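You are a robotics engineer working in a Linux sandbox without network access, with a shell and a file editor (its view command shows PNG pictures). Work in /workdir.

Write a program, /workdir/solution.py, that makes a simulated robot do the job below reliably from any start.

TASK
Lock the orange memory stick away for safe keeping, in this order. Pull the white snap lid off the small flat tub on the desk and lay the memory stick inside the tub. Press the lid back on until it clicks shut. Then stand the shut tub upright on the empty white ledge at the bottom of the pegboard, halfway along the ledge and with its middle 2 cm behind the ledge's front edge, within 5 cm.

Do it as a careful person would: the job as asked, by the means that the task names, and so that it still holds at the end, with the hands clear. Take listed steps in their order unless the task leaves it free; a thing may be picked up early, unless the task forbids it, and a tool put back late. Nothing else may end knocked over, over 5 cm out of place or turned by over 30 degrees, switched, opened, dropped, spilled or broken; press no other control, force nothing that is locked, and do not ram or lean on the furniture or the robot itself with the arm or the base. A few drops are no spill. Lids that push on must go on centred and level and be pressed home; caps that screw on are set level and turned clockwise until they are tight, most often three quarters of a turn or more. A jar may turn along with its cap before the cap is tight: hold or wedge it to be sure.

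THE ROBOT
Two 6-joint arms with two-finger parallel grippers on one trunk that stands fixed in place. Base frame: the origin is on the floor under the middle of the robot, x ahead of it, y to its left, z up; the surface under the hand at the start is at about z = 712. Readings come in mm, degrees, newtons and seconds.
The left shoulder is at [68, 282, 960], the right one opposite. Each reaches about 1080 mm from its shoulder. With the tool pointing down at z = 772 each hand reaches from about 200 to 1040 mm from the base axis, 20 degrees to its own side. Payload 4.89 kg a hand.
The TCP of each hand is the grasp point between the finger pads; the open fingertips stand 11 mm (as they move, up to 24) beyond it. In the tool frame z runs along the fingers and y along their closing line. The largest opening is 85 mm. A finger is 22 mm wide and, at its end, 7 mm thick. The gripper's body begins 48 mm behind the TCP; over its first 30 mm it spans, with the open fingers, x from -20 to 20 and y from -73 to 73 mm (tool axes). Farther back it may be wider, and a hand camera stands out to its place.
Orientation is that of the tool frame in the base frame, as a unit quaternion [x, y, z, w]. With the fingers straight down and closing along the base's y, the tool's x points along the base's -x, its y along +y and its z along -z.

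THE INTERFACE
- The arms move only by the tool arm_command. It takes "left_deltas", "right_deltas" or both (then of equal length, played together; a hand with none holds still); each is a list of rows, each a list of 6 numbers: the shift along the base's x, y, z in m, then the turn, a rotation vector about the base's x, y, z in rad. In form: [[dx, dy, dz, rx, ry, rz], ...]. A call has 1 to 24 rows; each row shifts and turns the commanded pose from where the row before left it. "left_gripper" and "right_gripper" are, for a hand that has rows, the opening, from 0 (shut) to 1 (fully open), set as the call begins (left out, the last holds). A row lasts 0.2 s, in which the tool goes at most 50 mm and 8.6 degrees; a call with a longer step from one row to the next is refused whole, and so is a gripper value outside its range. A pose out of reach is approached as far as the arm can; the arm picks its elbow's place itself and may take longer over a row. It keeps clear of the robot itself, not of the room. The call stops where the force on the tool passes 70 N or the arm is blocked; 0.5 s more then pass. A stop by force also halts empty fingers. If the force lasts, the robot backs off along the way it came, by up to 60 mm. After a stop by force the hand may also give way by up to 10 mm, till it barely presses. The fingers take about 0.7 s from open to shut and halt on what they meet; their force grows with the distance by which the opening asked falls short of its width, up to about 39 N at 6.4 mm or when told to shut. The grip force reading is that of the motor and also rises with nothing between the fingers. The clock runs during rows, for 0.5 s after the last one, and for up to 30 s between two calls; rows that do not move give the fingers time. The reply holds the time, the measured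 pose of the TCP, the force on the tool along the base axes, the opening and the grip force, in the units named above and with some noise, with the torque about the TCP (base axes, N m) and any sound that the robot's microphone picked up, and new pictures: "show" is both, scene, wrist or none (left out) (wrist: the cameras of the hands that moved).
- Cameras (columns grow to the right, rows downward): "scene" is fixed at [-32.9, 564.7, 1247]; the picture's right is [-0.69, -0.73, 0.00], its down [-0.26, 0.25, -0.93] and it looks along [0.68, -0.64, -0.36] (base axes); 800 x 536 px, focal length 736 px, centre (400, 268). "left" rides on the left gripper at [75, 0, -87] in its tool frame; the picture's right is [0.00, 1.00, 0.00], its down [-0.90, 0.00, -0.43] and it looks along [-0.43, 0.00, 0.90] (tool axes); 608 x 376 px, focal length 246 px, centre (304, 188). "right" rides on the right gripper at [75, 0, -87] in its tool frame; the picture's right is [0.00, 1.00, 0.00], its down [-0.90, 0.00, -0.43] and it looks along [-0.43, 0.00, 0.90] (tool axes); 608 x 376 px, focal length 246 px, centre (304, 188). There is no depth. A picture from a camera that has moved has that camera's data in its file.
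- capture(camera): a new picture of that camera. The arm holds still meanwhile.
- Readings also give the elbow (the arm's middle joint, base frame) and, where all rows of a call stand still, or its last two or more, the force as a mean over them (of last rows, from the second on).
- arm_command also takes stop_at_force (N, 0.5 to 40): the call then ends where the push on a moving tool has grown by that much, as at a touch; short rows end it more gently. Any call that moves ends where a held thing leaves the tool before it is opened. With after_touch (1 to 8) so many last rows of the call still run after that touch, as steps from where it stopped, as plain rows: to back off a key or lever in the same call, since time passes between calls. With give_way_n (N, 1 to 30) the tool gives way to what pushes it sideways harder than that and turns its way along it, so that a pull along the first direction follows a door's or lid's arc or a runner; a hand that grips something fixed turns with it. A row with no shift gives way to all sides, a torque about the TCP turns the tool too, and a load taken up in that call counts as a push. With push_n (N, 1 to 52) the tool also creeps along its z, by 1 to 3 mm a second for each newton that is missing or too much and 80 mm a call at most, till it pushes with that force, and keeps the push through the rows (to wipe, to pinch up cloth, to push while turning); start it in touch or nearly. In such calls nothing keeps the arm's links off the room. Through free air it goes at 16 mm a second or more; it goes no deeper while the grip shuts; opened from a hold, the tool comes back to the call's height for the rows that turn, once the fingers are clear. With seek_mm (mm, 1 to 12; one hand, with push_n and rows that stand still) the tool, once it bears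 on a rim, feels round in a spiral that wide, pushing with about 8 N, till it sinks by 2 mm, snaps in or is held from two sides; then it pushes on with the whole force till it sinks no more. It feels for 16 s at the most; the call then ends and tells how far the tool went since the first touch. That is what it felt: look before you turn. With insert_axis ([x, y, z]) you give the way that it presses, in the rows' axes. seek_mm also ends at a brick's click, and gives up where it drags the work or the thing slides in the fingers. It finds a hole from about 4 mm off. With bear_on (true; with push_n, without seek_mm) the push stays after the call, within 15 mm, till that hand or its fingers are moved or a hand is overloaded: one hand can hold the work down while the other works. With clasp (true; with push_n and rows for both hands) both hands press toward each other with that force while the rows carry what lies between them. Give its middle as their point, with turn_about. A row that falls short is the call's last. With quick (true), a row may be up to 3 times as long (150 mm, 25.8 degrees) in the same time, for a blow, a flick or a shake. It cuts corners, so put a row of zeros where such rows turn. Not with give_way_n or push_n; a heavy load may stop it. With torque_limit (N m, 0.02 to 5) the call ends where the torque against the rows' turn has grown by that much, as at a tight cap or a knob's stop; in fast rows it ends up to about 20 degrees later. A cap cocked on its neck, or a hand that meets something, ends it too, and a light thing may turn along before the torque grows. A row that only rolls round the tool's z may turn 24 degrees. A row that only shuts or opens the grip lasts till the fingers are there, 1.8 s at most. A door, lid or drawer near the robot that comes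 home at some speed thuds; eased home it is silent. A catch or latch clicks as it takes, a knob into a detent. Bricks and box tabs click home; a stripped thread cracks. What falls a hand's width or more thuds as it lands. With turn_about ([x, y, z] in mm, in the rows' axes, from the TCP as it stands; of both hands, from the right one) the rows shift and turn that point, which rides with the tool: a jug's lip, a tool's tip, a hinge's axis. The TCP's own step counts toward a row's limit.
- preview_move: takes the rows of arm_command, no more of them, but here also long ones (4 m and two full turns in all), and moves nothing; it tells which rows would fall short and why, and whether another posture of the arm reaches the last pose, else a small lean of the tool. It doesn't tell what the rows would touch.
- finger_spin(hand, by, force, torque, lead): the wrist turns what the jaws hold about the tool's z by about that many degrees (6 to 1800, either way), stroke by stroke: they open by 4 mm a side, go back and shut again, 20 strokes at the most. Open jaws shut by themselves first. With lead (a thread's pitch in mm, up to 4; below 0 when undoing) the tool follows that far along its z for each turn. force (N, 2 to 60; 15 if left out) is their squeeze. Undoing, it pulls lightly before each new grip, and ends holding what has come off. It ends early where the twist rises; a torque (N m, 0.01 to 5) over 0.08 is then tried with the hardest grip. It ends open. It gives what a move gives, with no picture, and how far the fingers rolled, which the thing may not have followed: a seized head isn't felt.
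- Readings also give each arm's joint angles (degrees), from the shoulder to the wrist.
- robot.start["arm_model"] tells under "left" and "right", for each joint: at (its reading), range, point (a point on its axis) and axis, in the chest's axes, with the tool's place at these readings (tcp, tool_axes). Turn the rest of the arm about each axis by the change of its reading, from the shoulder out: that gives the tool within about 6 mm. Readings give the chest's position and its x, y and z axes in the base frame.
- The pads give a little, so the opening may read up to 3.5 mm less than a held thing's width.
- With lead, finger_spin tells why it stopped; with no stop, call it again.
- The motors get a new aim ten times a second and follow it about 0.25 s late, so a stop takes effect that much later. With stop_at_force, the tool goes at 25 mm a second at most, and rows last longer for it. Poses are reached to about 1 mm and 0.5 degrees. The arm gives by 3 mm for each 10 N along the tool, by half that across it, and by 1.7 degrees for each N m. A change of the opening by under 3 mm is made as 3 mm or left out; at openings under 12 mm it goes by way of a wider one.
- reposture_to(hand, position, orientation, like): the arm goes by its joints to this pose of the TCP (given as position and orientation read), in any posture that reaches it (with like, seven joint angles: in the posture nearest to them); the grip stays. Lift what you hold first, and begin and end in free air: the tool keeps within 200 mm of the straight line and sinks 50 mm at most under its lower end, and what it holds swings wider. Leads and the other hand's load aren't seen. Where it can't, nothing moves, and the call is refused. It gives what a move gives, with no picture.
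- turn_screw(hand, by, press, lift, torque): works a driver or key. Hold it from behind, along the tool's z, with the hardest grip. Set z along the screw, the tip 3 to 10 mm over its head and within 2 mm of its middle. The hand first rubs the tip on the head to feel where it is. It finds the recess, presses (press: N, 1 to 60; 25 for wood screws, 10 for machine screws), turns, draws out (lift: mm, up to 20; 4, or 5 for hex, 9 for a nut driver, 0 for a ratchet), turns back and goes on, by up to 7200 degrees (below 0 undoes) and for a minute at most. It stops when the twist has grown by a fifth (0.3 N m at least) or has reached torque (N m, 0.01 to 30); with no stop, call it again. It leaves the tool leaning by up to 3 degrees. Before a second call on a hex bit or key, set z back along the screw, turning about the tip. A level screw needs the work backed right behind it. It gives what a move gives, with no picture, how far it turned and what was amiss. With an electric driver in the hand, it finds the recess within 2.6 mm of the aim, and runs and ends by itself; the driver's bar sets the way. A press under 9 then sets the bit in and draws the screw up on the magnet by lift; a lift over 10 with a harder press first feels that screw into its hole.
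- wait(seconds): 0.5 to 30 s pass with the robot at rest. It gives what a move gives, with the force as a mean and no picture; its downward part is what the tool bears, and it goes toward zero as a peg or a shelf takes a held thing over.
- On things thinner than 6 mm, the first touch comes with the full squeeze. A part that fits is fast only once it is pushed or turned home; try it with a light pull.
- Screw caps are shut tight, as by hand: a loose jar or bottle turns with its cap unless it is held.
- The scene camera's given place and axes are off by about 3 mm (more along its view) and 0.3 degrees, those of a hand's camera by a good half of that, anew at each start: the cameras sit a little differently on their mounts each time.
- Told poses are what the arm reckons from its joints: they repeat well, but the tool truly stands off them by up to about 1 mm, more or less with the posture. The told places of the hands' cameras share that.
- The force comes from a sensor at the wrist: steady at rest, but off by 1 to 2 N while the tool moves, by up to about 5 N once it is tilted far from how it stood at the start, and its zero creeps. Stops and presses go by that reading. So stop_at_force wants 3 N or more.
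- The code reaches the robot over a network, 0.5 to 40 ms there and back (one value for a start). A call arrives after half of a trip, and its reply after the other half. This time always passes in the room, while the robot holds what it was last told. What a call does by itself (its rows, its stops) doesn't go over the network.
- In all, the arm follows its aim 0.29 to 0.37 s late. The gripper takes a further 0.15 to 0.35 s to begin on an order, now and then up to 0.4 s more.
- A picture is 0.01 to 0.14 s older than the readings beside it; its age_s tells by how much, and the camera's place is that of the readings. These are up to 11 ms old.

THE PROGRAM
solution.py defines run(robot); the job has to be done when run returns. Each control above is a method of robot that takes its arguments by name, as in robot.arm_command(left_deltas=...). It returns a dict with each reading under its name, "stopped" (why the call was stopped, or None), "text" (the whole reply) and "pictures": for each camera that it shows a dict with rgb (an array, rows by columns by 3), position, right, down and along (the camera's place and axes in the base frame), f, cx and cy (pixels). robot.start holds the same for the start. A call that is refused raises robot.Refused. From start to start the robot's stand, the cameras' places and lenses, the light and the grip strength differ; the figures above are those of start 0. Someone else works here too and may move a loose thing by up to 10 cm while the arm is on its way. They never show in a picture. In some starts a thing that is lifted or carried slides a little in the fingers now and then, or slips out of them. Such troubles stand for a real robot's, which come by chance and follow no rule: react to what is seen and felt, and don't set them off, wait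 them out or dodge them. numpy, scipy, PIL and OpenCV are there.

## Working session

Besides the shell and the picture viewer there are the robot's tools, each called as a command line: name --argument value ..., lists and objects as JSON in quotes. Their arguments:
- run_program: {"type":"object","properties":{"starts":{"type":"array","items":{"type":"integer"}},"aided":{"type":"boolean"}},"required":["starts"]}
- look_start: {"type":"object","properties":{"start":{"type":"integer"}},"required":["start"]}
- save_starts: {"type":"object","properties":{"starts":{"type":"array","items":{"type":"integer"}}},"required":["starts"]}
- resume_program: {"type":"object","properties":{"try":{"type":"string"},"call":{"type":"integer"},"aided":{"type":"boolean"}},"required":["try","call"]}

Start 0 reads:
t: 0.0
left_position: [467.4, 309.5, 1165.1]
left_orientation: [0.0, 1.0, 0.0, 0.0]
left_wrist_force: [0.0, 0.0, 0.0]
left_wrist_torque: [0.0, 0.0, 0.0]
left_width: 85.2
left_grasp_force: 0.1
left_joint angles: [-3.4, -12.3, 0.0, 97.6, 85.4, 90.0, -3.3]
left_elbow: [-30.0, 408.1, 1375.0]
right_position: [528.3, -186.6, 1154.1]
right_orientation: [0.0, 1.0, 0.0, 0.0]
right_wrist_force: [0.0, 0.0, 0.0]
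right_wrist_torque: [0.0, 0.0, 0.0]
right_width: 85.2
right_grasp_force: 0.0
right_joint angles: [11.6, 1.9, 0.0, 86.4, 88.3, 90.0, 11.6]
right_elbow: [71.9, -410.1, 1385.3]
chest position: [-0.0, 0.1, 959.9]
chest axes: [[1.0, 0.0, 0.0], [0.0, 1.0, 0.0], [0.0, 0.0, 1.0]]
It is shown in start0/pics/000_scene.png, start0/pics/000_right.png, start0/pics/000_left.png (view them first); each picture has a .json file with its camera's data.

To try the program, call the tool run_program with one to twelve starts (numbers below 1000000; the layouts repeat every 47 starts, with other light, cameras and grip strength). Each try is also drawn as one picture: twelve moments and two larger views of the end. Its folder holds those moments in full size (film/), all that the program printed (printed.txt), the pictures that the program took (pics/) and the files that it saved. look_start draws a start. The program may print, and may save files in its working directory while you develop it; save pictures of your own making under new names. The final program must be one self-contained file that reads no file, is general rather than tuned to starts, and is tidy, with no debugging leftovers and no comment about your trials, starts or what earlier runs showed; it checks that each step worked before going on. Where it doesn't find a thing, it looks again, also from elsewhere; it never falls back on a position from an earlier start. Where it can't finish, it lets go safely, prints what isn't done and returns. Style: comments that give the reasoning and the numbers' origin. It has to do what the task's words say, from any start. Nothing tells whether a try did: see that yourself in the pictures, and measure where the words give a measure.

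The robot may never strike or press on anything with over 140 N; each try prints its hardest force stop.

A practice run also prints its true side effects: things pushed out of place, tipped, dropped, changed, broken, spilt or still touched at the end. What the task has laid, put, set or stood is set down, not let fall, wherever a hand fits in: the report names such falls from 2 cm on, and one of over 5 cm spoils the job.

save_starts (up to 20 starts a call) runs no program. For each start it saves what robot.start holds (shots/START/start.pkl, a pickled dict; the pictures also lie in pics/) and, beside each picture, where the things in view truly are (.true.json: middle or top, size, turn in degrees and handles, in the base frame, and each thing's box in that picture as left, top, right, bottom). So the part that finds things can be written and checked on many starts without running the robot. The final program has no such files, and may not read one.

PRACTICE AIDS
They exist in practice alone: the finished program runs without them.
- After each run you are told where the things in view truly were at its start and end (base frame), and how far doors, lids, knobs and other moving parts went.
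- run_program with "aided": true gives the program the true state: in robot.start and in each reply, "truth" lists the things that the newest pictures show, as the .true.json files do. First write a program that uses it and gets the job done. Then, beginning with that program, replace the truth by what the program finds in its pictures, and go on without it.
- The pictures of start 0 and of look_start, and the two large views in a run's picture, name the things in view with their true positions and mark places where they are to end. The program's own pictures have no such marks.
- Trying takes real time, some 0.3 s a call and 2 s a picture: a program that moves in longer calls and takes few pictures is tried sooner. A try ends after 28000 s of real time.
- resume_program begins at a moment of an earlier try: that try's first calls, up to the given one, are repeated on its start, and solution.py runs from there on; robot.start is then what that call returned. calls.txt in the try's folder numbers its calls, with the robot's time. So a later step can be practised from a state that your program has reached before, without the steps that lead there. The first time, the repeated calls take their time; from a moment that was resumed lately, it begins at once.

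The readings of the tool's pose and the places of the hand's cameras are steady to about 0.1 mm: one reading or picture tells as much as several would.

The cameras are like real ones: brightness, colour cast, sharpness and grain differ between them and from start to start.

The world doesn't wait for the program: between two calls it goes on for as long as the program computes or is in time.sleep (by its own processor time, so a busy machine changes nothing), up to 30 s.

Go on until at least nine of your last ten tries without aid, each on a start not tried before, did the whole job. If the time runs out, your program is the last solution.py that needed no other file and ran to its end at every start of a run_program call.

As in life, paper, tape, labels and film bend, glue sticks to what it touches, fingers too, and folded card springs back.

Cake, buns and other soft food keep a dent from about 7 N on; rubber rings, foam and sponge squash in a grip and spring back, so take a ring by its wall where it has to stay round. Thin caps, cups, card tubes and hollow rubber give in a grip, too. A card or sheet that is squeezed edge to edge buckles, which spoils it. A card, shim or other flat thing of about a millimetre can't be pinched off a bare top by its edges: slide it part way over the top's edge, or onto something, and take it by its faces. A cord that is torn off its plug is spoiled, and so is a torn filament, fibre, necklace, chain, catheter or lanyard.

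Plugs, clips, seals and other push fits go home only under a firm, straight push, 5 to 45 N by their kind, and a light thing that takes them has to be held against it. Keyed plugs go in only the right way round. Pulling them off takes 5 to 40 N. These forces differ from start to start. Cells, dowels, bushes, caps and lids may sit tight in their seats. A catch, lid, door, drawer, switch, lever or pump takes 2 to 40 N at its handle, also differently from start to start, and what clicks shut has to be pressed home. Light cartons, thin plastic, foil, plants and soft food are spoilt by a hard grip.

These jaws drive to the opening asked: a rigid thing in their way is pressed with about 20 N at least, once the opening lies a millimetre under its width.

```bash
cd /workdir; ls -laR . | head -50; cat start0/pics/*.json; nproc; python3 -c "import cv2, numpy, scipy; print(cv2.__version__, numpy.__version__, scipy.__version__)"
```

```text
.:
total 16
drwxr-xr-x  4 agent agent 4096 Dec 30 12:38 .
drwxr-xr-x 22 root  root  4096 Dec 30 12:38 ..
drwxr-xr-x  2 agent agent 4096 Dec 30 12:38 pics
drwxr-xr-x  3 agent agent 4096 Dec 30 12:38 start0

./pics:
total 8
drwxr-xr-x 2 agent agent 4096 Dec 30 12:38 .
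drwxr-xr-x 4 agent agent 4096 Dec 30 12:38 ..

./start0:
total 12
drwxr-xr-x 3 agent agent 4096 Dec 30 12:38 .
drwxr-xr-x 4 agent agent 4096 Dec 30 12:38 ..
drwxr-xr-x 2 agent agent 4096 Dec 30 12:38 pics

./start0/pics:
total 1292
drwxr-xr-x 2 agent agent   4096 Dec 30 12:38 .
drwxr-xr-x 3 agent agent   4096 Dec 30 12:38 ..
-rw-r--r-- 1 agent agent    195 Jan  1  1970 000_left.json
-rw-r--r-- 1 agent agent 247131 Jan  1  1970 000_left.png
-rw-r--r-- 1 agent agent    193 Jan  1  1970 000_right.json
-rw-r--r-- 1 agent agent 354334 Jan  1  1970 000_right.png
-rw-r--r-- 1 agent agent    197 Jan  1  1970 000_scene.json
-rw-r--r-- 1 agent agent 693861 Jan  1  1970 000_scene.png
{"position": [392.4, 308.5, 1252.1], "right": [-0.0001, 1.0, -0.0014], "down": [0.9021, 0.0007, 0.4314], "along": [0.4314, -0.0012, -0.9021], "f": 246.5, "cx": 304.0, "cy": 188.0, "age_s": 0.021}{"position": [453.5, -186.3, 1242.0], "right": [-0.0, 1.0, -0.0007], "down": [0.9027, 0.0003, 0.4304], "along": [0.4304, -0.0006, -0.9027], "f": 246.5, "cx": 304.0, "cy": 188.0, "age_s": 0.019}{"position": [-32.9, 564.7, 1247.0], "right": [-0.6883, -0.7254, 0.0], "down": [-0.2626, 0.2492, -0.9322], "along": [0.6762, -0.6416, -0.3621], "f": 736.3, "cx": 400.0, "cy": 268.0, "age_s": 0.029}2
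4.12.0 2.3.5 1.16.1
```

View /workdir/start0/pics/000_scene.png

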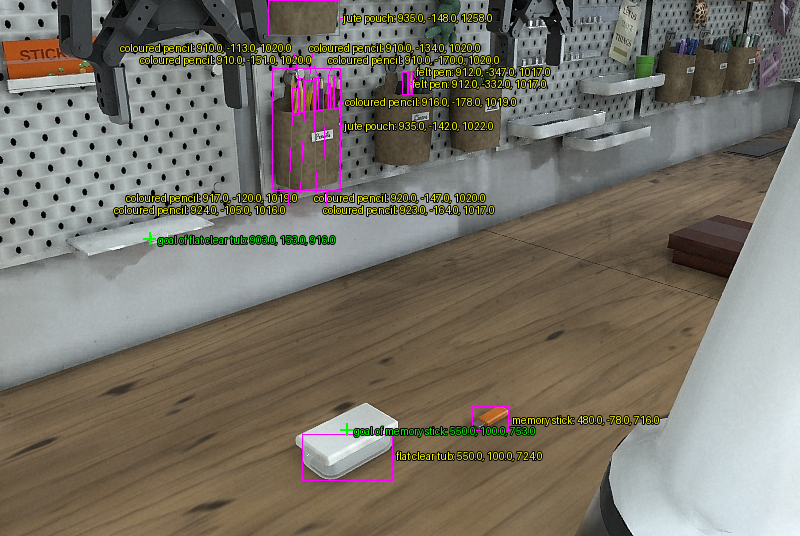

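View /workdir/start0/pics/000_right.png

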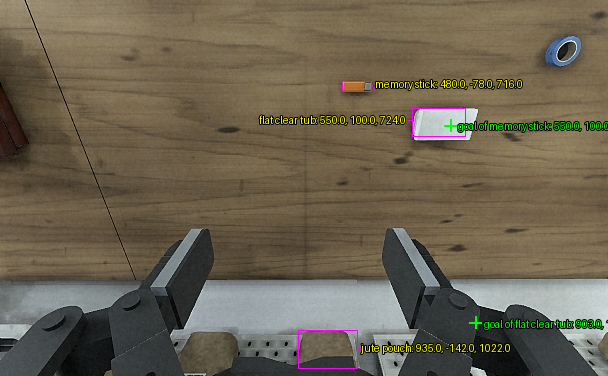

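View /workdir/start0/pics/000_left.png

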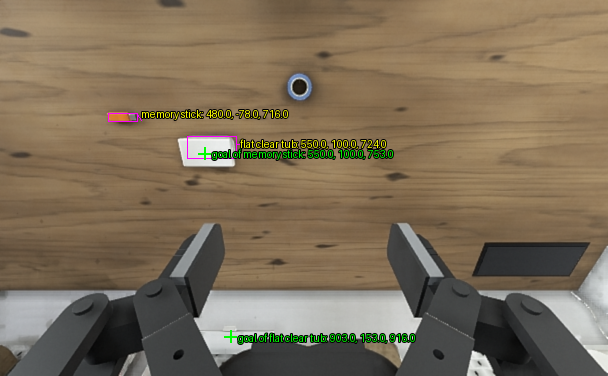

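save_starts --starts '[0,1,2,3,4,5,6,7,8,9,10,11,12,13,14,15,16,17,18,19]'

```text
shots/0: start.pkl, pics/000_scene.true.json, pics/000_right.true.json, pics/000_left.true.json
shots/1: start.pkl, pics/000_scene.true.json, pics/000_right.true.json, pics/000_left.true.json
shots/2: start.pkl, pics/000_scene.true.json, pics/000_right.true.json, pics/000_left.true.json
shots/3: start.pkl, pics/000_scene.true.json, pics/000_right.true.json, pics/000_left.true.json
shots/4: start.pkl, pics/000_scene.true.json, pics/000_right.true.json, pics/000_left.true.json
shots/5: start.pkl, pics/000_scene.true.json, pics/000_right.true.json, pics/000_left.true.json
shots/6: start.pkl, pics/000_scene.true.json, pics/000_right.true.json, pics/000_left.true.json
shots/7: start.pkl, pics/000_scene.true.json, pics/000_right.true.json, pics/000_left.true.json
shots/8: start.pkl, pics/000_scene.true.json, pics/000_right.true.json, pics/000_left.true.json
shots/9: start.pkl, pics/000_scene.true.json, pics/000_right.true.json, pics/000_left.true.json
shots/10: start.pkl, pics/000_scene.true.json, pics/000_right.true.json, pics/000_left.true.json
shots/11: start.pkl, pics/000_scene.true.json, pics/000_right.true.json, pics/000_left.true.json
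shots/12: start.pkl, pics/000_scene.true.json, pics/000_right.true.json, pics/000_left.true.json
shots/13: start.pkl, pics/000_scene.true.json, pics/000_right.true.json, pics/000_left.true.json
shots/14: start.pkl, pics/000_scene.true.json, pics/000_right.true.json, pics/000_left.true.json
shots/15: start.pkl, pics/000_scene.true.json, pics/000_right.true.json, pics/000_left.true.json
shots/16: start.pkl, pics/000_scene.true.json, pics/000_right.true.json, pics/000_left.true.json
shots/17: start.pkl, pics/000_scene.true.json, pics/000_right.true.json, pics/000_left.true.json
shots/18: start.pkl, pics/000_scene.true.json, pics/000_right.true.json, pics/000_left.true.json
shots/19: start.pkl, pics/000_scene.true.json, pics/000_right.true.json, pics/000_left.true.json
```

```bash
cd /workdir; ls -R shots/0; cat shots/0/pics/000_scene.true.json; echo; cat shots/0/pics/000_left.true.json; python3 -c "
import pickle
d=pickle.load(open('shots/0/start.pkl','rb'))
for k,v in d.items():
    if k=='pictures':
        for c,p in v.items(): print(c,{a:(b if a!='rgb' else b.shape) for a,b in p.items()})
    else: print(k,':',v)
"
```

```text
shots/0:
pics
start.pkl

shots/0/pics:
000_left.json
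000_left.png
000_left.true.json
000_right.json
000_right.png
000_right.true.json
000_scene.json
000_scene.png
000_scene.true.json
{"time_s": 0.0, "things": [{"name": "flat clear tub", "centre": [550.0, 100.0, 724.0], "size": [107.0, 60.0, 24.0], "yaw": -90.0, "tilt": 0, "foot_top_z": [712.0, 736.0], "box": [302, 434, 392, 480]}, {"name": "memory stick", "centre": [480.0, -78.0, 716.0], "size": [18.0, 9.0, 57.0], "yaw": 0.0, "tilt": 90, "foot_top_z": [712.0, 721.0], "box": [472, 406, 508, 430]}, {"name": "big pegboard ledge", "top": [923.0, 153.0, 916.0], "size": [204.0, 85.0], "yaw": -90.0}, {"name": "coloured pencil", "centre": [910.0, -170.0, 1020.0], "size": [8.0, 7.0, 170.0], "yaw": -146.0, "tilt": 7, "foot_top_z": [935.0, 1105.0], "box": [328, 75, 334, 109]}, {"name": "coloured pencil", "centre": [910.0, -151.0, 1020.0], "size": [8.0, 7.0, 170.0], "yaw": -133.0, "tilt": 7, "foot_top_z": [935.0, 1105.0], "box": [318, 77, 323, 110]}, {"name": "coloured pencil", "centre": [910.0, -134.0, 1020.0], "size": [8.0, 7.0, 170.0], "yaw": -141.0, "tilt": 6, "foot_top_z": [935.0, 1105.0], "box": [309, 77, 315, 111]}, {"name": "coloured pencil", "centre": [916.0, -178.0, 1019.0], "size": [8.0, 7.0, 170.0], "yaw": -155.0, "tilt": 15, "foot_top_z": [936.0, 1103.0], "box": [333, 77, 341, 108]}, {"name": "coloured pencil", "centre": [910.0, -113.0, 1020.0], "size": [8.0, 7.0, 170.0], "yaw": -167.0, "tilt": 6, "foot_top_z": [935.0, 1105.0], "box": [298, 78, 303, 112]}, {"name": "coloured pencil", "centre": [920.0, -147.0, 1020.0], "size": [8.0, 7.0, 170.0], "yaw": -8.0, "tilt": 11, "foot_top_z": [936.0, 1104.0], "box": [314, 78, 318, 110]}, {"name": "coloured pencil", "centre": [917.0, -120.0, 1019.0], "size": [8.0, 7.0, 170.0], "yaw": 117.0, "tilt": 16, "foot_top_z": [936.0, 1101.0],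 "box": [304, 80, 313, 111]}, {"name": "jute pouch", "centre": [935.0, -148.0, 1258.0], "size": [98.0, 72.0, 182.0], "yaw": -90.0, "tilt": 2, "foot_top_z": [1166.0, 1351.0], "box": [268, 0, 339, 35]}, {"name": "coloured pencil", "centre": [923.0, -164.0, 1017.0], "size": [8.0, 7.0, 170.0], "yaw": 143.0, "tilt": 22, "foot_top_z": [936.0, 1097.0], "box": [323, 83, 330, 109]}, {"name": "coloured pencil", "centre": [924.0, -105.0, 1016.0], "size": [8.0, 7.0, 170.0], "yaw": -135.0, "tilt": 23, "foot_top_z": [936.0, 1096.0], "box": [292, 88, 299, 114]}, {"name": "felt pen", "centre": [912.0, -332.0, 1017.0], "size": [10.0, 9.0, 158.0], "yaw": -52.0, "tilt": 6, "foot_top_z": [938.0, 1096.0], "box": [402, 72, 408, 94]}, {"name": "felt pen", "centre": [912.0, -347.0, 1017.0], "size": [10.0, 9.0, 158.0], "yaw": 122.0, "tilt": 6, "foot_top_z": [938.0, 1096.0], "box": [407, 71, 412, 94]}, {"name": "jute pouch", "centre": [935.0, -142.0, 1022.0], "size": [98.0, 72.0, 182.0], "yaw": -90.0, "tilt": 2, "foot_top_z": [930.0, 1114.0], "box": [272, 68, 340, 190]}]}
{"time_s": 0.0, "things": [{"name": "flat clear tub", "centre": [550.0, 100.0, 724.0], "size": [107.0, 60.0, 24.0], "yaw": -90.0, "tilt": 0, "foot_top_z": [712.0, 736.0], "box": [187, 136, 236, 158]}, {"name": "memory stick", "centre": [480.0, -78.0, 716.0], "size": [18.0, 9.0, 57.0], "yaw": 0.0, "tilt": 90, "foot_top_z": [712.0, 721.0], "box": [108, 113, 137, 121]}, {"name": "big pegboard ledge", "top": [923.0, 153.0, 916.0], "size": [204.0, 85.0], "yaw": -90.0}, {"name": "coloured pencil", "centre": [910.0, -170.0, 1020.0], "size": [8.0, 7.0, 170.0], "yaw": -146.0, "tilt": 7, "foot_top_z": [935.0, 1105.0]}, {"name": "coloured pencil", "centre": [910.0, -151.0, 1020.0], "size": [8.0, 7.0, 170.0], "yaw": -133.0, "tilt": 7, "foot_top_z":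 [935.0, 1105.0]}, {"name": "coloured pencil", "centre": [910.0, -134.0, 1020.0], "size": [8.0, 7.0, 170.0], "yaw": -141.0, "tilt": 6, "foot_top_z": [935.0, 1105.0]}, {"name": "coloured pencil", "centre": [916.0, -178.0, 1019.0], "size": [8.0, 7.0, 170.0], "yaw": -155.0, "tilt": 15, "foot_top_z": [936.0, 1103.0]}, {"name": "coloured pencil", "centre": [910.0, -113.0, 1020.0], "size": [8.0, 7.0, 170.0], "yaw": -167.0, "tilt": 6, "foot_top_z": [935.0, 1105.0]}, {"name": "coloured pencil", "centre": [920.0, -147.0, 1020.0], "size": [8.0, 7.0, 170.0], "yaw": -8.0, "tilt": 11, "foot_top_z": [936.0, 1104.0]}, {"name": "coloured pencil", "centre": [917.0, -120.0, 1019.0], "size": [8.0, 7.0, 170.0], "yaw": 117.0, "tilt": 16, "foot_top_z": [936.0, 1101.0]}, {"name": "jute pouch", "centre": [935.0, -148.0, 1258.0], "size": [98.0, 72.0, 182.0], "yaw": -90.0, "tilt": 2, "foot_top_z": [1166.0, 1351.0]}, {"name": "coloured pencil", "centre": [923.0, -164.0, 1017.0], "size": [8.0, 7.0, 170.0], "yaw": 143.0, "tilt": 22, "foot_top_z": [936.0, 1097.0]}, {"name": "coloured pencil", "centre": [924.0, -105.0, 1016.0], "size": [8.0, 7.0, 170.0], "yaw": -135.0, "tilt": 23, "foot_top_z": [936.0, 1096.0]}, {"name": "felt pen", "centre": [912.0, -332.0, 1017.0], "size": [10.0, 9.0, 158.0], "yaw": -52.0, "tilt": 6, "foot_top_z": [938.0, 1096.0]}, {"name": "felt pen", "centre": [912.0, -347.0, 1017.0], "size": [10.0, 9.0, 158.0], "yaw": 122.0, "tilt": 6, "foot_top_z": [938.0, 1096.0]}, {"name": "jute pouch", "centre": [935.0, -142.0, 1022.0], "size": [98.0, 72.0, 182.0], "yaw": -90.0, "tilt": 2, "foot_top_z": [930.0, 1114.0]}]}stopped : None
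text : t: 0.0
left_position: [467.4, 309.5, 1165.1]
left_orientation: [0.0, 1.0, 0.0, 0.0]
left_wrist_force: [0.0, 0.0, 0.0]
left_wrist_torque: [0.0, 0.0, 0.0]
left_width: 85.2
left_grasp_force: 0.1
left_joint angles: [-3.4, -12.3, 0.0, 97.6, 85.4, 90.0, -3.3]
left_elbow: [-30.0, 408.1, 1375.0]
right_position: [528.3, -186.6, 1154.1]
right_orientation: [0.0, 1.0, 0.0, 0.0]
right_wrist_force: [0.0, 0.0, 0.0]
right_wrist_torque: [0.0, 0.0, 0.0]
right_width: 85.2
right_grasp_force: 0.0
right_joint angles: [11.6, 1.9, 0.0, 86.4, 88.3, 90.0, 11.6]
right_elbow: [71.9, -410.1, 1385.3]
chest position: [-0.0, 0.1, 959.9]
chest axes: [[1.0, 0.0, 0.0], [0.0, 1.0, 0.0], [0.0, 0.0, 1.0]]
t : 0.0
left_position : [467.4, 309.5, 1165.1]
left_orientation : [0.0, 1.0, 0.0, 0.0]
left_wrist_force : [0.0, 0.0, 0.0]
left_wrist_torque : [0.0, 0.0, 0.0]
left_width : 85.2
left_grasp_force : 0.1
left_joint angles : [-3.4, -12.3, 0.0, 97.6, 85.4, 90.0, -3.3]
left_elbow : [-30.0, 408.1, 1375.0]
right_position : [528.3, -186.6, 1154.1]
right_orientation : [0.0, 1.0, 0.0, 0.0]
right_wrist_force : [0.0, 0.0, 0.0]
right_wrist_torque : [0.0, 0.0, 0.0]
right_width : 85.2
right_grasp_force : 0.0
right_joint angles : [11.6, 1.9, 0.0, 86.4, 88.3, 90.0, 11.6]
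right_elbow : [71.9, -410.1, 1385.3]
chest position : [-0.0, 0.1, 959.9]
chest axes : [[1.0, 0.0, 0.0], [0.0, 1.0, 0.0], [0.0, 0.0, 1.0]]
scene {'position': array([ -32.9,  564.7, 1247. ]), 'right': array([-0.6883, -0.7254,  0.    ]), 'down': array([-0.2626,  0.2492, -0.9322]), 'along': array([ 0.6762, -0.6416, -0.3621]), 'f': 736.3, 'cx': 400.0, 'cy': 268.0, 'age_s': 0.029, 'rgb': (536, 800, 3)}
right {'position': array([ 453.5, -186.3, 1242. ]), 'right': array([-0.e+00,  1.e+00, -7.e-04]), 'down': array([9.027e-01, 3.000e-04, 4.304e-01]), 'along': array([ 4.304e-01, -6.000e-04, -9.027e-01]), 'f': 246.5, 'cx': 304.0, 'cy': 188.0, 'age_s': 0.019, 'rgb': (376, 608, 3)}
left {'position': array([ 392.4,  308.5, 1252.1]), 'right': array([-1.0e-04,  1.0e+00, -1.4e-03]), 'down': array([9.021e-01, 7.000e-04, 4.314e-01]), 'along': array([ 0.4314, -0.0012, -0.9021]), 'f': 246.5, 'cx': 304.0, 'cy': 188.0, 'age_s': 0.021, 'rgb': (376, 608, 3)}
arm_model : {'left': {'at': [-3.36, -12.3, 0.0, 97.63, 85.35, 89.98, -3.34], 'range': [[-170.0, 170.0], [-95.0, 112.0], [0.0, 0.0], [2.0, 164.0], [-66.0, 273.0], [-170.0, 170.0], [-175.0, 175.0]], 'point': [[60.0, 420.0, 0.0], [68.1, 282.2, 0.0], [68.1, 282.2, 0.0], [-30.0, 407.7, 415.2], [360.1, 430.6, 447.1], [367.5, 303.8, 447.1], [467.4, 309.7, 347.2]], 'axis': [[0.0, 0.0, -1.0], [-0.0587, 0.9983, 0.0], [0.0, 0.0, 0.0], [-0.0587, 0.9983, 0.0], [0.0587, -0.9983, 0.0], [0.9983, 0.0587, 0.0003], [-0.0003, 0.0003, 1.0]], 'slides': [False, False, False, False, False, False, False], 'tcp': [467.4, 309.6, 205.1], 'tool_axes': [[-1.0, -0.0004, -0.0003], [-0.0004, 1.0, -0.0003], [0.0003, -0.0003, -1.0]]}, 'right': {'at': [11.63, 1.89, 0.0, 86.42, 88.29, 89.95, 11.61], 'range': [[-170.0, 170.0], [-95.0, 112.0], [0.0, 0.0], [2.0, 164.0], [-66.0, 273.0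], [-170.0, 170.0], [-175.0, 175.0]], 'point': [[60.0, -420.0, 0.0], [32.2, -284.8, 0.0], [32.2, -284.8, 0.0], [72.4, -410.3, 424.8], [456.1, -331.3, 436.3], [430.5, -206.9, 436.3], [528.4, -186.7, 336.2]], 'axis': [[0.0, 0.0, 1.0], [-0.2016, 0.9795, 0.0], [0.0, 0.0, 0.0], [-0.2016, 0.9795, 0.0], [0.2016, -0.9795, 0.0], [-0.9795, -0.2016, 0.0005], [-0.0006, 0.0007, -1.0]], 'slides': [False, False, False, False, False, False, False], 'tcp': [528.3, -186.6, 194.2], 'tool_axes': [[-1.0, -0.0003, 0.0006], [-0.0003, 1.0, 0.0007], [-0.0006, 0.0007, -1.0]]}}
```

save_starts --starts '[20,21,22,23,24,25,26,27,28,29,30,31,32,33,34,35,36,37,38,39]'

```text
shots/20: start.pkl, pics/000_scene.true.json, pics/000_right.true.json, pics/000_left.true.json
shots/21: start.pkl, pics/000_scene.true.json, pics/000_right.true.json, pics/000_left.true.json
shots/22: start.pkl, pics/000_scene.true.json, pics/000_right.true.json, pics/000_left.true.json
shots/23: start.pkl, pics/000_scene.true.json, pics/000_right.true.json, pics/000_left.true.json
shots/24: start.pkl, pics/000_scene.true.json, pics/000_right.true.json, pics/000_left.true.json
shots/25: start.pkl, pics/000_scene.true.json, pics/000_right.true.json, pics/000_left.true.json
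shots/26: start.pkl, pics/000_scene.true.json, pics/000_right.true.json, pics/000_left.true.json
shots/27: start.pkl, pics/000_scene.true.json, pics/000_right.true.json, pics/000_left.true.json
shots/28: start.pkl, pics/000_scene.true.json, pics/000_right.true.json, pics/000_left.true.json
shots/29: start.pkl, pics/000_scene.true.json, pics/000_right.true.json, pics/000_left.true.json
shots/30: start.pkl, pics/000_scene.true.json, pics/000_right.true.json, pics/000_left.true.json
shots/31: start.pkl, pics/000_scene.true.json, pics/000_right.true.json, pics/000_left.true.json
shots/32: start.pkl, pics/000_scene.true.json, pics/000_right.true.json, pics/000_left.true.json
shots/33: start.pkl, pics/000_scene.true.json, pics/000_right.true.json, pics/000_left.true.json
shots/34: start.pkl, pics/000_scene.true.json, pics/000_right.true.json, pics/000_left.true.json
shots/35: start.pkl, pics/000_scene.true.json, pics/000_right.true.json, pics/000_left.true.json
shots/36: start.pkl, pics/000_scene.true.json, pics/000_right.true.json, pics/000_left.true.json
shots/37: start.pkl, pics/000_scene.true.json, pics/000_right.true.json, pics/000_left.true.json
shots/38: start.pkl, pics/000_scene.true.json, pics/000_right.true.json, pics/000_left.true.json
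shots/39: start.pkl, pics/000_scene.true.json, pics/000_right.true.json, pics/000_left.true.json
```

save_starts --starts '[40,41,42,43,44,45,46]'

```text
shots/40: start.pkl, pics/000_scene.true.json, pics/000_right.true.json, pics/000_left.true.json
shots/41: start.pkl, pics/000_scene.true.json, pics/000_right.true.json, pics/000_left.true.json
shots/42: start.pkl, pics/000_scene.true.json, pics/000_right.true.json, pics/000_left.true.json
shots/43: start.pkl, pics/000_scene.true.json, pics/000_right.true.json, pics/000_left.true.json
shots/44: start.pkl, pics/000_scene.true.json, pics/000_right.true.json, pics/000_left.true.json
shots/45: start.pkl, pics/000_scene.true.json, pics/000_right.true.json, pics/000_left.true.json
shots/46: start.pkl, pics/000_scene.true.json, pics/000_right.true.json, pics/000_left.true.json
```

```bash
cd /workdir; cat > summ.py <<'E'
import json,pickle,glob
for s in range(47):
    th={}
    for c in ['scene','left','right']:
        for t in json.load(open(f'shots/{s}/pics/000_{c}.true.json'))['things']:
            th.setdefault(t['name'],t)
    d=pickle.load(open(f'shots/{s}/start.pkl','rb'))
    tub=[t for n,t in th.items() if 'tub' in n][0]; st=th['memory stick']; le=th.get('big pegboard ledge')
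    print(s,'tub',tub['centre'],tub['size'],tub['yaw'],'| st',st['centre'],st['size'],st['yaw'],st['tilt'],'| le',le and (le['top'],le['size'],le['yaw']),'| L',d['left_position'],'R',d['right_position'], [n for n in th if n not in ('memory stick','big pegboard ledge','coloured pencil','felt pen','jute pouch','flat clear tub')])
E
python3 summ.py
```

```text
0 tub [550.0, 100.0, 724.0] [107.0, 60.0, 24.0] -90.0 | st [480.0, -78.0, 716.0] [18.0, 9.0, 57.0] 0.0 90 | le ([923.0, 153.0, 916.0], [204.0, 85.0], -90.0) | L [467.4, 309.5, 1165.1] R [528.3, -186.6, 1154.1] []
1 tub [550.0, 0.0, 724.0] [107.0, 60.0, 24.0] -90.0 | st [480.0, -179.0, 716.0] [18.0, 9.0, 57.0] 0.0 90 | le ([924.0, 53.0, 916.0], [204.0, 85.0], -90.0) | L [533.7, 171.4, 1143.8] R [639.3, -384.8, 1136.9] []
2 tub [550.0, 50.0, 724.0] [107.0, 60.0, 24.0] -90.0 | st [480.0, -128.0, 716.0] [18.0, 9.0, 57.0] 0.0 90 | le ([923.0, 103.0, 916.0], [204.0, 85.0], -90.0) | L [555.8, 327.7, 1178.5] R [530.1, -181.4, 1145.2] []
3 tub [550.0, 100.0, 724.0] [107.0, 60.0, 24.0] -90.0 | st [480.0, -78.0, 716.0] [18.0, 9.0, 57.0] 0.0 90 | le ([923.0, 153.0, 916.0], [204.0, 85.0], -90.0) | L [500.7, 251.9, 1181.3] R [458.7, -121.4, 1190.1] []
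4 tub [550.0, 0.0, 724.0] [107.0, 60.0, 24.0] -90.0 | st [480.0, -179.0, 716.0] [18.0, 9.0, 57.0] 0.0 90 | le ([924.0, 53.0, 916.0], [204.0, 85.0], -90.0) | L [450.2, 148.3, 1201.9] R [617.1, -323.8, 1109.5] ['paint brush']
5 tub [550.0, 50.0, 724.0] [107.0, 60.0, 24.0] -90.0 | st [480.0, -129.0, 716.0] [18.0, 9.0, 57.0] 0.0 90 | le ([924.0, 103.0, 916.0], [204.0, 85.0], -90.0) | L [515.3, 220.9, 1122.9] R [514.0, -223.9, 1158.4] ['spotted washi tape', 'flat tub lid']
6 tub [550.0, 100.0, 724.0] [107.0, 60.0, 24.0] -90.0 | st [480.0, -78.0, 716.0] [18.0, 9.0, 57.0] 0.0 90 | le ([923.0, 153.0, 916.0], [204.0, 85.0], -90.0) | L [523.8, 291.4, 1146.8] R [529.6, -183.6, 1167.0] []
7 tub [550.0, 0.0, 724.0] [107.0, 60.0, 24.0] -90.0 | st [480.0, -179.0, 716.0] [18.0, 9.0, 57.0] 0.0 90 | le ([924.0, 53.0, 916.0], [204.0, 85.0], -90.0) | L [523.9, 199.5, 1113.8] R [514.0, -225.4, 1104.1] ['spotted washi tape', 'flat tub lid', 'paint brush']
8 tub [550.0, 50.0, 724.0] [107.0, 60.0, 24.0] -90.0 | st [480.0, -129.0, 716.0] [18.0, 9.0, 57.0] 0.0 90 | le ([924.0, 103.0, 916.0], [204.0, 85.0], -90.0) | L [503.0, 246.7, 1153.4] R [521.1, -206.2, 1190.2] ['paint brush', 'spotted washi tape']
9 tub [550.0, 100.0, 724.0] [107.0, 60.0, 24.0] -90.0 | st [480.0, -78.0, 716.0] [18.0, 9.0, 57.0] 0.0 90 | le ([923.0, 153.0, 916.0], [204.0, 85.0], -90.0) | L [488.4, 275.2, 1171.4] R [548.2, -115.0, 1147.2] []
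10 tub [550.0, 0.0, 724.0] [107.0, 60.0, 24.0] -90.0 | st [480.0, -179.0, 716.0] [18.0, 9.0, 57.0] 0.0 90 | le ([924.0, 53.0, 916.0], [204.0, 85.0], -90.0) | L [593.8, 241.8, 1129.4] R [501.0, -252.9, 1176.9] []
11 tub [550.0, 50.0, 724.0] [107.0, 60.0, 24.0] -90.0 | st [480.0, -129.0, 716.0] [18.0, 9.0, 57.0] 0.0 90 | le ([924.0, 103.0, 916.0], [204.0, 85.0], -90.0) | L [559.9, 220.8, 1140.8] R [529.8, -183.4, 1194.1] ['sticker pack']
12 tub [550.0, 100.0, 724.0] [107.0, 60.0, 24.0] -90.0 | st [480.0, -78.0, 716.0] [18.0, 9.0, 57.0] 0.0 90 | le ([923.0, 153.0, 916.0], [204.0, 85.0], -90.0) | L [536.3, 292.7, 1197.1] R [545.0, -130.0, 1155.1] []
13 tub [550.0, 0.0, 724.0] [107.0, 60.0, 24.0] -90.0 | st [480.0, -179.0, 716.0] [18.0, 9.0, 57.0] 0.0 90 | le ([924.0, 53.0, 916.0], [204.0, 85.0], -90.0) | L [519.0, 210.9, 1137.1] R [544.7, -317.2, 1139.0] []
14 tub [550.0, 50.0, 724.0] [107.0, 60.0, 24.0] -90.0 | st [480.0, -129.0, 716.0] [18.0, 9.0, 57.0] 0.0 90 | le ([924.0, 103.0, 916.0], [204.0, 85.0], -90.0) | L [602.9, 231.4, 1138.8] R [562.0, -207.0, 1180.9] ['sticker pack']
15 tub [550.0, 100.0, 724.0] [107.0, 60.0, 24.0] -90.0 | st [480.0, -78.0, 716.0] [18.0, 9.0, 57.0] 0.0 90 | le ([923.0, 153.0, 916.0], [204.0, 85.0], -90.0) | L [496.6, 260.3, 1188.6] R [462.1, -107.7, 1178.6] []
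16 tub [550.0, 0.0, 724.0] [107.0, 60.0, 24.0] -90.0 | st [480.0, -179.0, 716.0] [18.0, 9.0, 57.0] 0.0 90 | le ([924.0, 53.0, 916.0], [204.0, 85.0], -90.0) | L [619.7, 213.6, 1117.0] R [518.2, -213.6, 1192.7] ['sticker pack', 'flat tub lid', 'postcard']
17 tub [550.0, 50.0, 724.0] [107.0, 60.0, 24.0] -90.0 | st [480.0, -129.0, 716.0] [18.0, 9.0, 57.0] 0.0 90 | le ([924.0, 103.0, 916.0], [204.0, 85.0], -90.0) | L [584.4, 347.5, 1162.5] R [534.4, -168.0, 1120.0] []
18 tub [550.0, 100.0, 724.0] [107.0, 60.0, 24.0] -90.0 | st [480.0, -79.0, 716.0] [18.0, 9.0, 57.0] 0.0 90 | le ([924.0, 153.0, 916.0], [204.0, 85.0], -90.0) | L [602.1, 348.8, 1146.3] R [525.0, -196.6, 1113.4] ['sticker pack']
19 tub [550.0, 0.0, 724.0] [107.0, 60.0, 24.0] -90.0 | st [480.0, -179.0, 716.0] [18.0, 9.0, 57.0] 0.0 90 | le ([924.0, 53.0, 916.0], [204.0, 85.0], -90.0) | L [458.7, 120.9, 1186.1] R [583.0, -249.1, 1164.5] ['postcard']
20 tub [550.0, 50.0, 724.0] [107.0, 60.0, 24.0] -90.0 | st [480.0, -129.0, 716.0] [18.0, 9.0, 57.0] 0.0 90 | le ([924.0, 103.0, 916.0], [204.0, 85.0], -90.0) | L [581.2, 219.8, 1130.8] R [511.3, -230.5, 1194.7] ['sticker pack', 'paint brush']
21 tub [550.0, 100.0, 724.0] [107.0, 60.0, 24.0] -90.0 | st [480.0, -79.0, 716.0] [18.0, 9.0, 57.0] 0.0 90 | le ([924.0, 153.0, 916.0], [204.0, 85.0], -90.0) | L [577.8, 326.8, 1102.4] R [529.4, -183.4, 1187.5] ['sticker pack', 'spotted washi tape']
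22 tub [550.0, 0.0, 724.0] [107.0, 60.0, 24.0] -90.0 | st [480.0, -179.0, 716.0] [18.0, 9.0, 57.0] 0.0 90 | le ([924.0, 53.0, 916.0], [204.0, 85.0], -90.0) | L [525.5, 194.5, 1114.0] R [568.2, -275.5, 1154.3] ['spotted washi tape']
23 tub [550.0, 50.0, 724.0] [107.0, 60.0, 24.0] -90.0 | st [480.0, -129.0, 716.0] [18.0, 9.0, 57.0] 0.0 90 | le ([924.0, 103.0, 916.0], [204.0, 85.0], -90.0) | L [582.1, 298.1, 1123.7] R [524.5, -198.1, 1167.4] ['sticker pack', 'spotted washi tape']
24 tub [550.0, 100.0, 724.0] [107.0, 60.0, 24.0] -90.0 | st [480.0, -78.0, 716.0] [18.0, 9.0, 57.0] 0.0 90 | le ([923.0, 153.0, 916.0], [204.0, 85.0], -90.0) | L [499.0, 254.3, 1115.5] R [549.5, -111.3, 1106.2] ['flat tub lid', 'spotted washi tape']
25 tub [550.0, 0.0, 724.0] [107.0, 60.0, 24.0] -90.0 | st [480.0, -178.0, 716.0] [18.0, 9.0, 57.0] 0.0 90 | le ([923.0, 53.0, 916.0], [204.0, 85.0], -90.0) | L [517.7, 214.2, 1136.3] R [527.9, -188.7, 1148.9] ['paint brush']
26 tub [550.0, 50.0, 724.0] [107.0, 60.0, 24.0] -90.0 | st [480.0, -128.0, 716.0] [18.0, 9.0, 57.0] 0.0 90 | le ([923.0, 103.0, 916.0], [204.0, 85.0], -90.0) | L [547.9, 293.4, 1154.0] R [534.1, -169.9, 1170.0] ['paint brush']
27 tub [550.0, 0.0, 724.0] [107.0, 60.0, 24.0] -90.0 | st [480.0, -179.0, 716.0] [18.0, 9.0, 57.0] 0.0 90 | le ([924.0, 53.0, 916.0], [204.0, 85.0], -90.0) | L [526.1, 192.8, 1171.3] R [517.2, -216.0, 1135.1] ['sticker pack', 'flat tub lid']
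28 tub [550.0, 50.0, 724.0] [107.0, 60.0, 24.0] -90.0 | st [480.0, -129.0, 716.0] [18.0, 9.0, 57.0] 0.0 90 | le ([924.0, 103.0, 916.0], [204.0, 85.0], -90.0) | L [549.3, 241.3, 1169.6] R [577.1, -174.9, 1099.0] []
29 tub [550.0, 0.0, 724.0] [107.0, 60.0, 24.0] -90.0 | st [480.0, -179.0, 716.0] [18.0, 9.0, 57.0] 0.0 90 | le ([924.0, 53.0, 916.0], [204.0, 85.0], -90.0) | L [522.4, 203.1, 1168.5] R [540.4, -269.1, 1122.5] []
30 tub [550.0, 50.0, 724.0] [107.0, 60.0, 24.0] -90.0 | st [480.0, -129.0, 716.0] [18.0, 9.0, 57.0] 0.0 90 | le ([924.0, 103.0, 916.0], [204.0, 85.0], -90.0) | L [634.0, 351.3, 1101.6] R [521.7, -204.5, 1101.9] ['sticker pack', 'flat tub lid', 'spotted washi tape']
31 tub [550.0, 0.0, 724.0] [107.0, 60.0, 24.0] -90.0 | st [480.0, -178.0, 716.0] [18.0, 9.0, 57.0] 0.0 90 | le ([923.0, 53.0, 916.0], [204.0, 85.0], -90.0) | L [535.2, 167.8, 1159.9] R [573.1, -343.2, 1189.6] ['paint brush', 'small clear tub', 'twine roll']
32 tub [550.0, 50.0, 724.0] [107.0, 60.0, 24.0] -90.0 | st [480.0, -129.0, 716.0] [18.0, 9.0, 57.0] 0.0 90 | le ([924.0, 103.0, 916.0], [204.0, 85.0], -90.0) | L [487.2, 277.3, 1200.7] R [522.1, -203.4, 1176.6] []
33 tub [550.0, 0.0, 724.0] [107.0, 60.0, 24.0] -90.0 | st [480.0, -179.0, 716.0] [18.0, 9.0, 57.0] 0.0 90 | le ([924.0, 53.0, 916.0], [204.0, 85.0], -90.0) | L [539.4, 152.7, 1103.2] R [512.1, -227.7, 1110.0] ['flat tub lid', 'spotted washi tape', 'paint brush', 'sticker pack']
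34 tub [550.0, 50.0, 724.0] [107.0, 60.0, 24.0] -90.0 | st [480.0, -129.0, 716.0] [18.0, 9.0, 57.0] 0.0 90 | le ([924.0, 103.0, 916.0], [204.0, 85.0], -90.0) | L [521.1, 207.4, 1192.1] R [518.6, -213.7, 1175.2] []
35 tub [550.0, 0.0, 724.0] [107.0, 60.0, 24.0] -90.0 | st [480.0, -179.0, 716.0] [18.0, 9.0, 57.0] 0.0 90 | le ([924.0, 53.0, 916.0], [204.0, 85.0], -90.0) | L [613.2, 295.0, 1120.9] R [610.8, -247.6, 1129.1] ['sticker pack']
36 tub [550.0, 50.0, 724.0] [107.0, 60.0, 24.0] -90.0 | st [480.0, -129.0, 716.0] [18.0, 9.0, 57.0] 0.0 90 | le ([924.0, 103.0, 916.0], [204.0, 85.0], -90.0) | L [488.6, 274.4, 1113.8] R [562.9, -231.2, 1124.3] ['spotted washi tape']
37 tub [550.0, 50.0, 724.0] [107.0, 60.0, 24.0] -90.0 | st [480.0, -129.0, 716.0] [18.0, 9.0, 57.0] 0.0 90 | le ([924.0, 103.0, 916.0], [204.0, 85.0], -90.0) | L [548.0, 292.5, 1098.1] R [522.5, -202.2, 1120.2] ['spotted washi tape']
38 tub [550.0, 50.0, 724.0] [107.0, 60.0, 24.0] -90.0 | st [480.0, -129.0, 716.0] [18.0, 9.0, 57.0] 0.0 90 | le ([924.0, 103.0, 916.0], [204.0, 85.0], -90.0) | L [497.5, 258.2, 1176.4] R [536.9, -161.2, 1098.5] ['flat tub lid']
39 tub [550.0, 50.0, 724.0] [107.0, 60.0, 24.0] -90.0 | st [480.0, -129.0, 716.0] [18.0, 9.0, 57.0] 0.0 90 | le ([924.0, 103.0, 916.0], [204.0, 85.0], -90.0) | L [513.8, 223.0, 1141.0] R [565.9, -276.9, 1169.7] []
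40 tub [550.0, 50.0, 724.0] [107.0, 60.0, 24.0] -90.0 | st [480.0, -129.0, 716.0] [18.0, 9.0, 57.0] 0.0 90 | le ([924.0, 103.0, 916.0], [204.0, 85.0], -90.0) | L [652.4, 311.9, 1111.5] R [574.1, -283.5, 1140.6] ['sticker pack']
41 tub [550.0, 50.0, 724.0] [107.0, 60.0, 24.0] -90.0 | st [480.0, -129.0, 716.0] [18.0, 9.0, 57.0] 0.0 90 | le ([924.0, 103.0, 916.0], [204.0, 85.0], -90.0) | L [505.5, 242.9, 1171.4] R [519.5, -210.1, 1186.8] []
42 tub [550.0, 50.0, 724.0] [107.0, 60.0, 24.0] -90.0 | st [480.0, -129.0, 716.0] [18.0, 9.0, 57.0] 0.0 90 | le ([924.0, 103.0, 916.0], [204.0, 85.0], -90.0) | L [537.1, 272.5, 1154.5] R [568.7, -227.6, 1128.7] ['paint brush']
43 tub [550.0, 50.0, 724.0] [107.0, 60.0, 24.0] -90.0 | st [480.0, -129.0, 716.0] [18.0, 9.0, 57.0] 0.0 90 | le ([924.0, 103.0, 916.0], [204.0, 85.0], -90.0) | L [500.5, 252.1, 1126.1] R [561.7, -226.9, 1102.8] ['spotted washi tape', 'flat tub lid', 'small clear tub', 'twine roll']
44 tub [550.0, 50.0, 724.0] [107.0, 60.0, 24.0] -90.0 | st [480.0, -129.0, 716.0] [18.0, 9.0, 57.0] 0.0 90 | le ([924.0, 103.0, 916.0], [204.0, 85.0], -90.0) | L [509.8, 233.5, 1205.5] R [546.8, -264.6, 1114.9] []
45 tub [550.0, 50.0, 724.0] [107.0, 60.0, 24.0] -90.0 | st [480.0, -129.0, 716.0] [18.0, 9.0, 57.0] 0.0 90 | le ([924.0, 103.0, 916.0], [204.0, 85.0], -90.0) | L [499.5, 254.0, 1125.7] R [509.8, -232.9, 1178.1] ['spotted washi tape', 'flat tub lid']
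46 tub [550.0, 50.0, 724.0] [107.0, 60.0, 24.0] -90.0 | st [480.0, -129.0, 716.0] [18.0, 9.0, 57.0] 0.0 90 | le ([924.0, 103.0, 916.0], [204.0, 85.0], -90.0) | L [515.4, 219.2, 1169.4] R [565.4, -192.2, 1100.5] []
```

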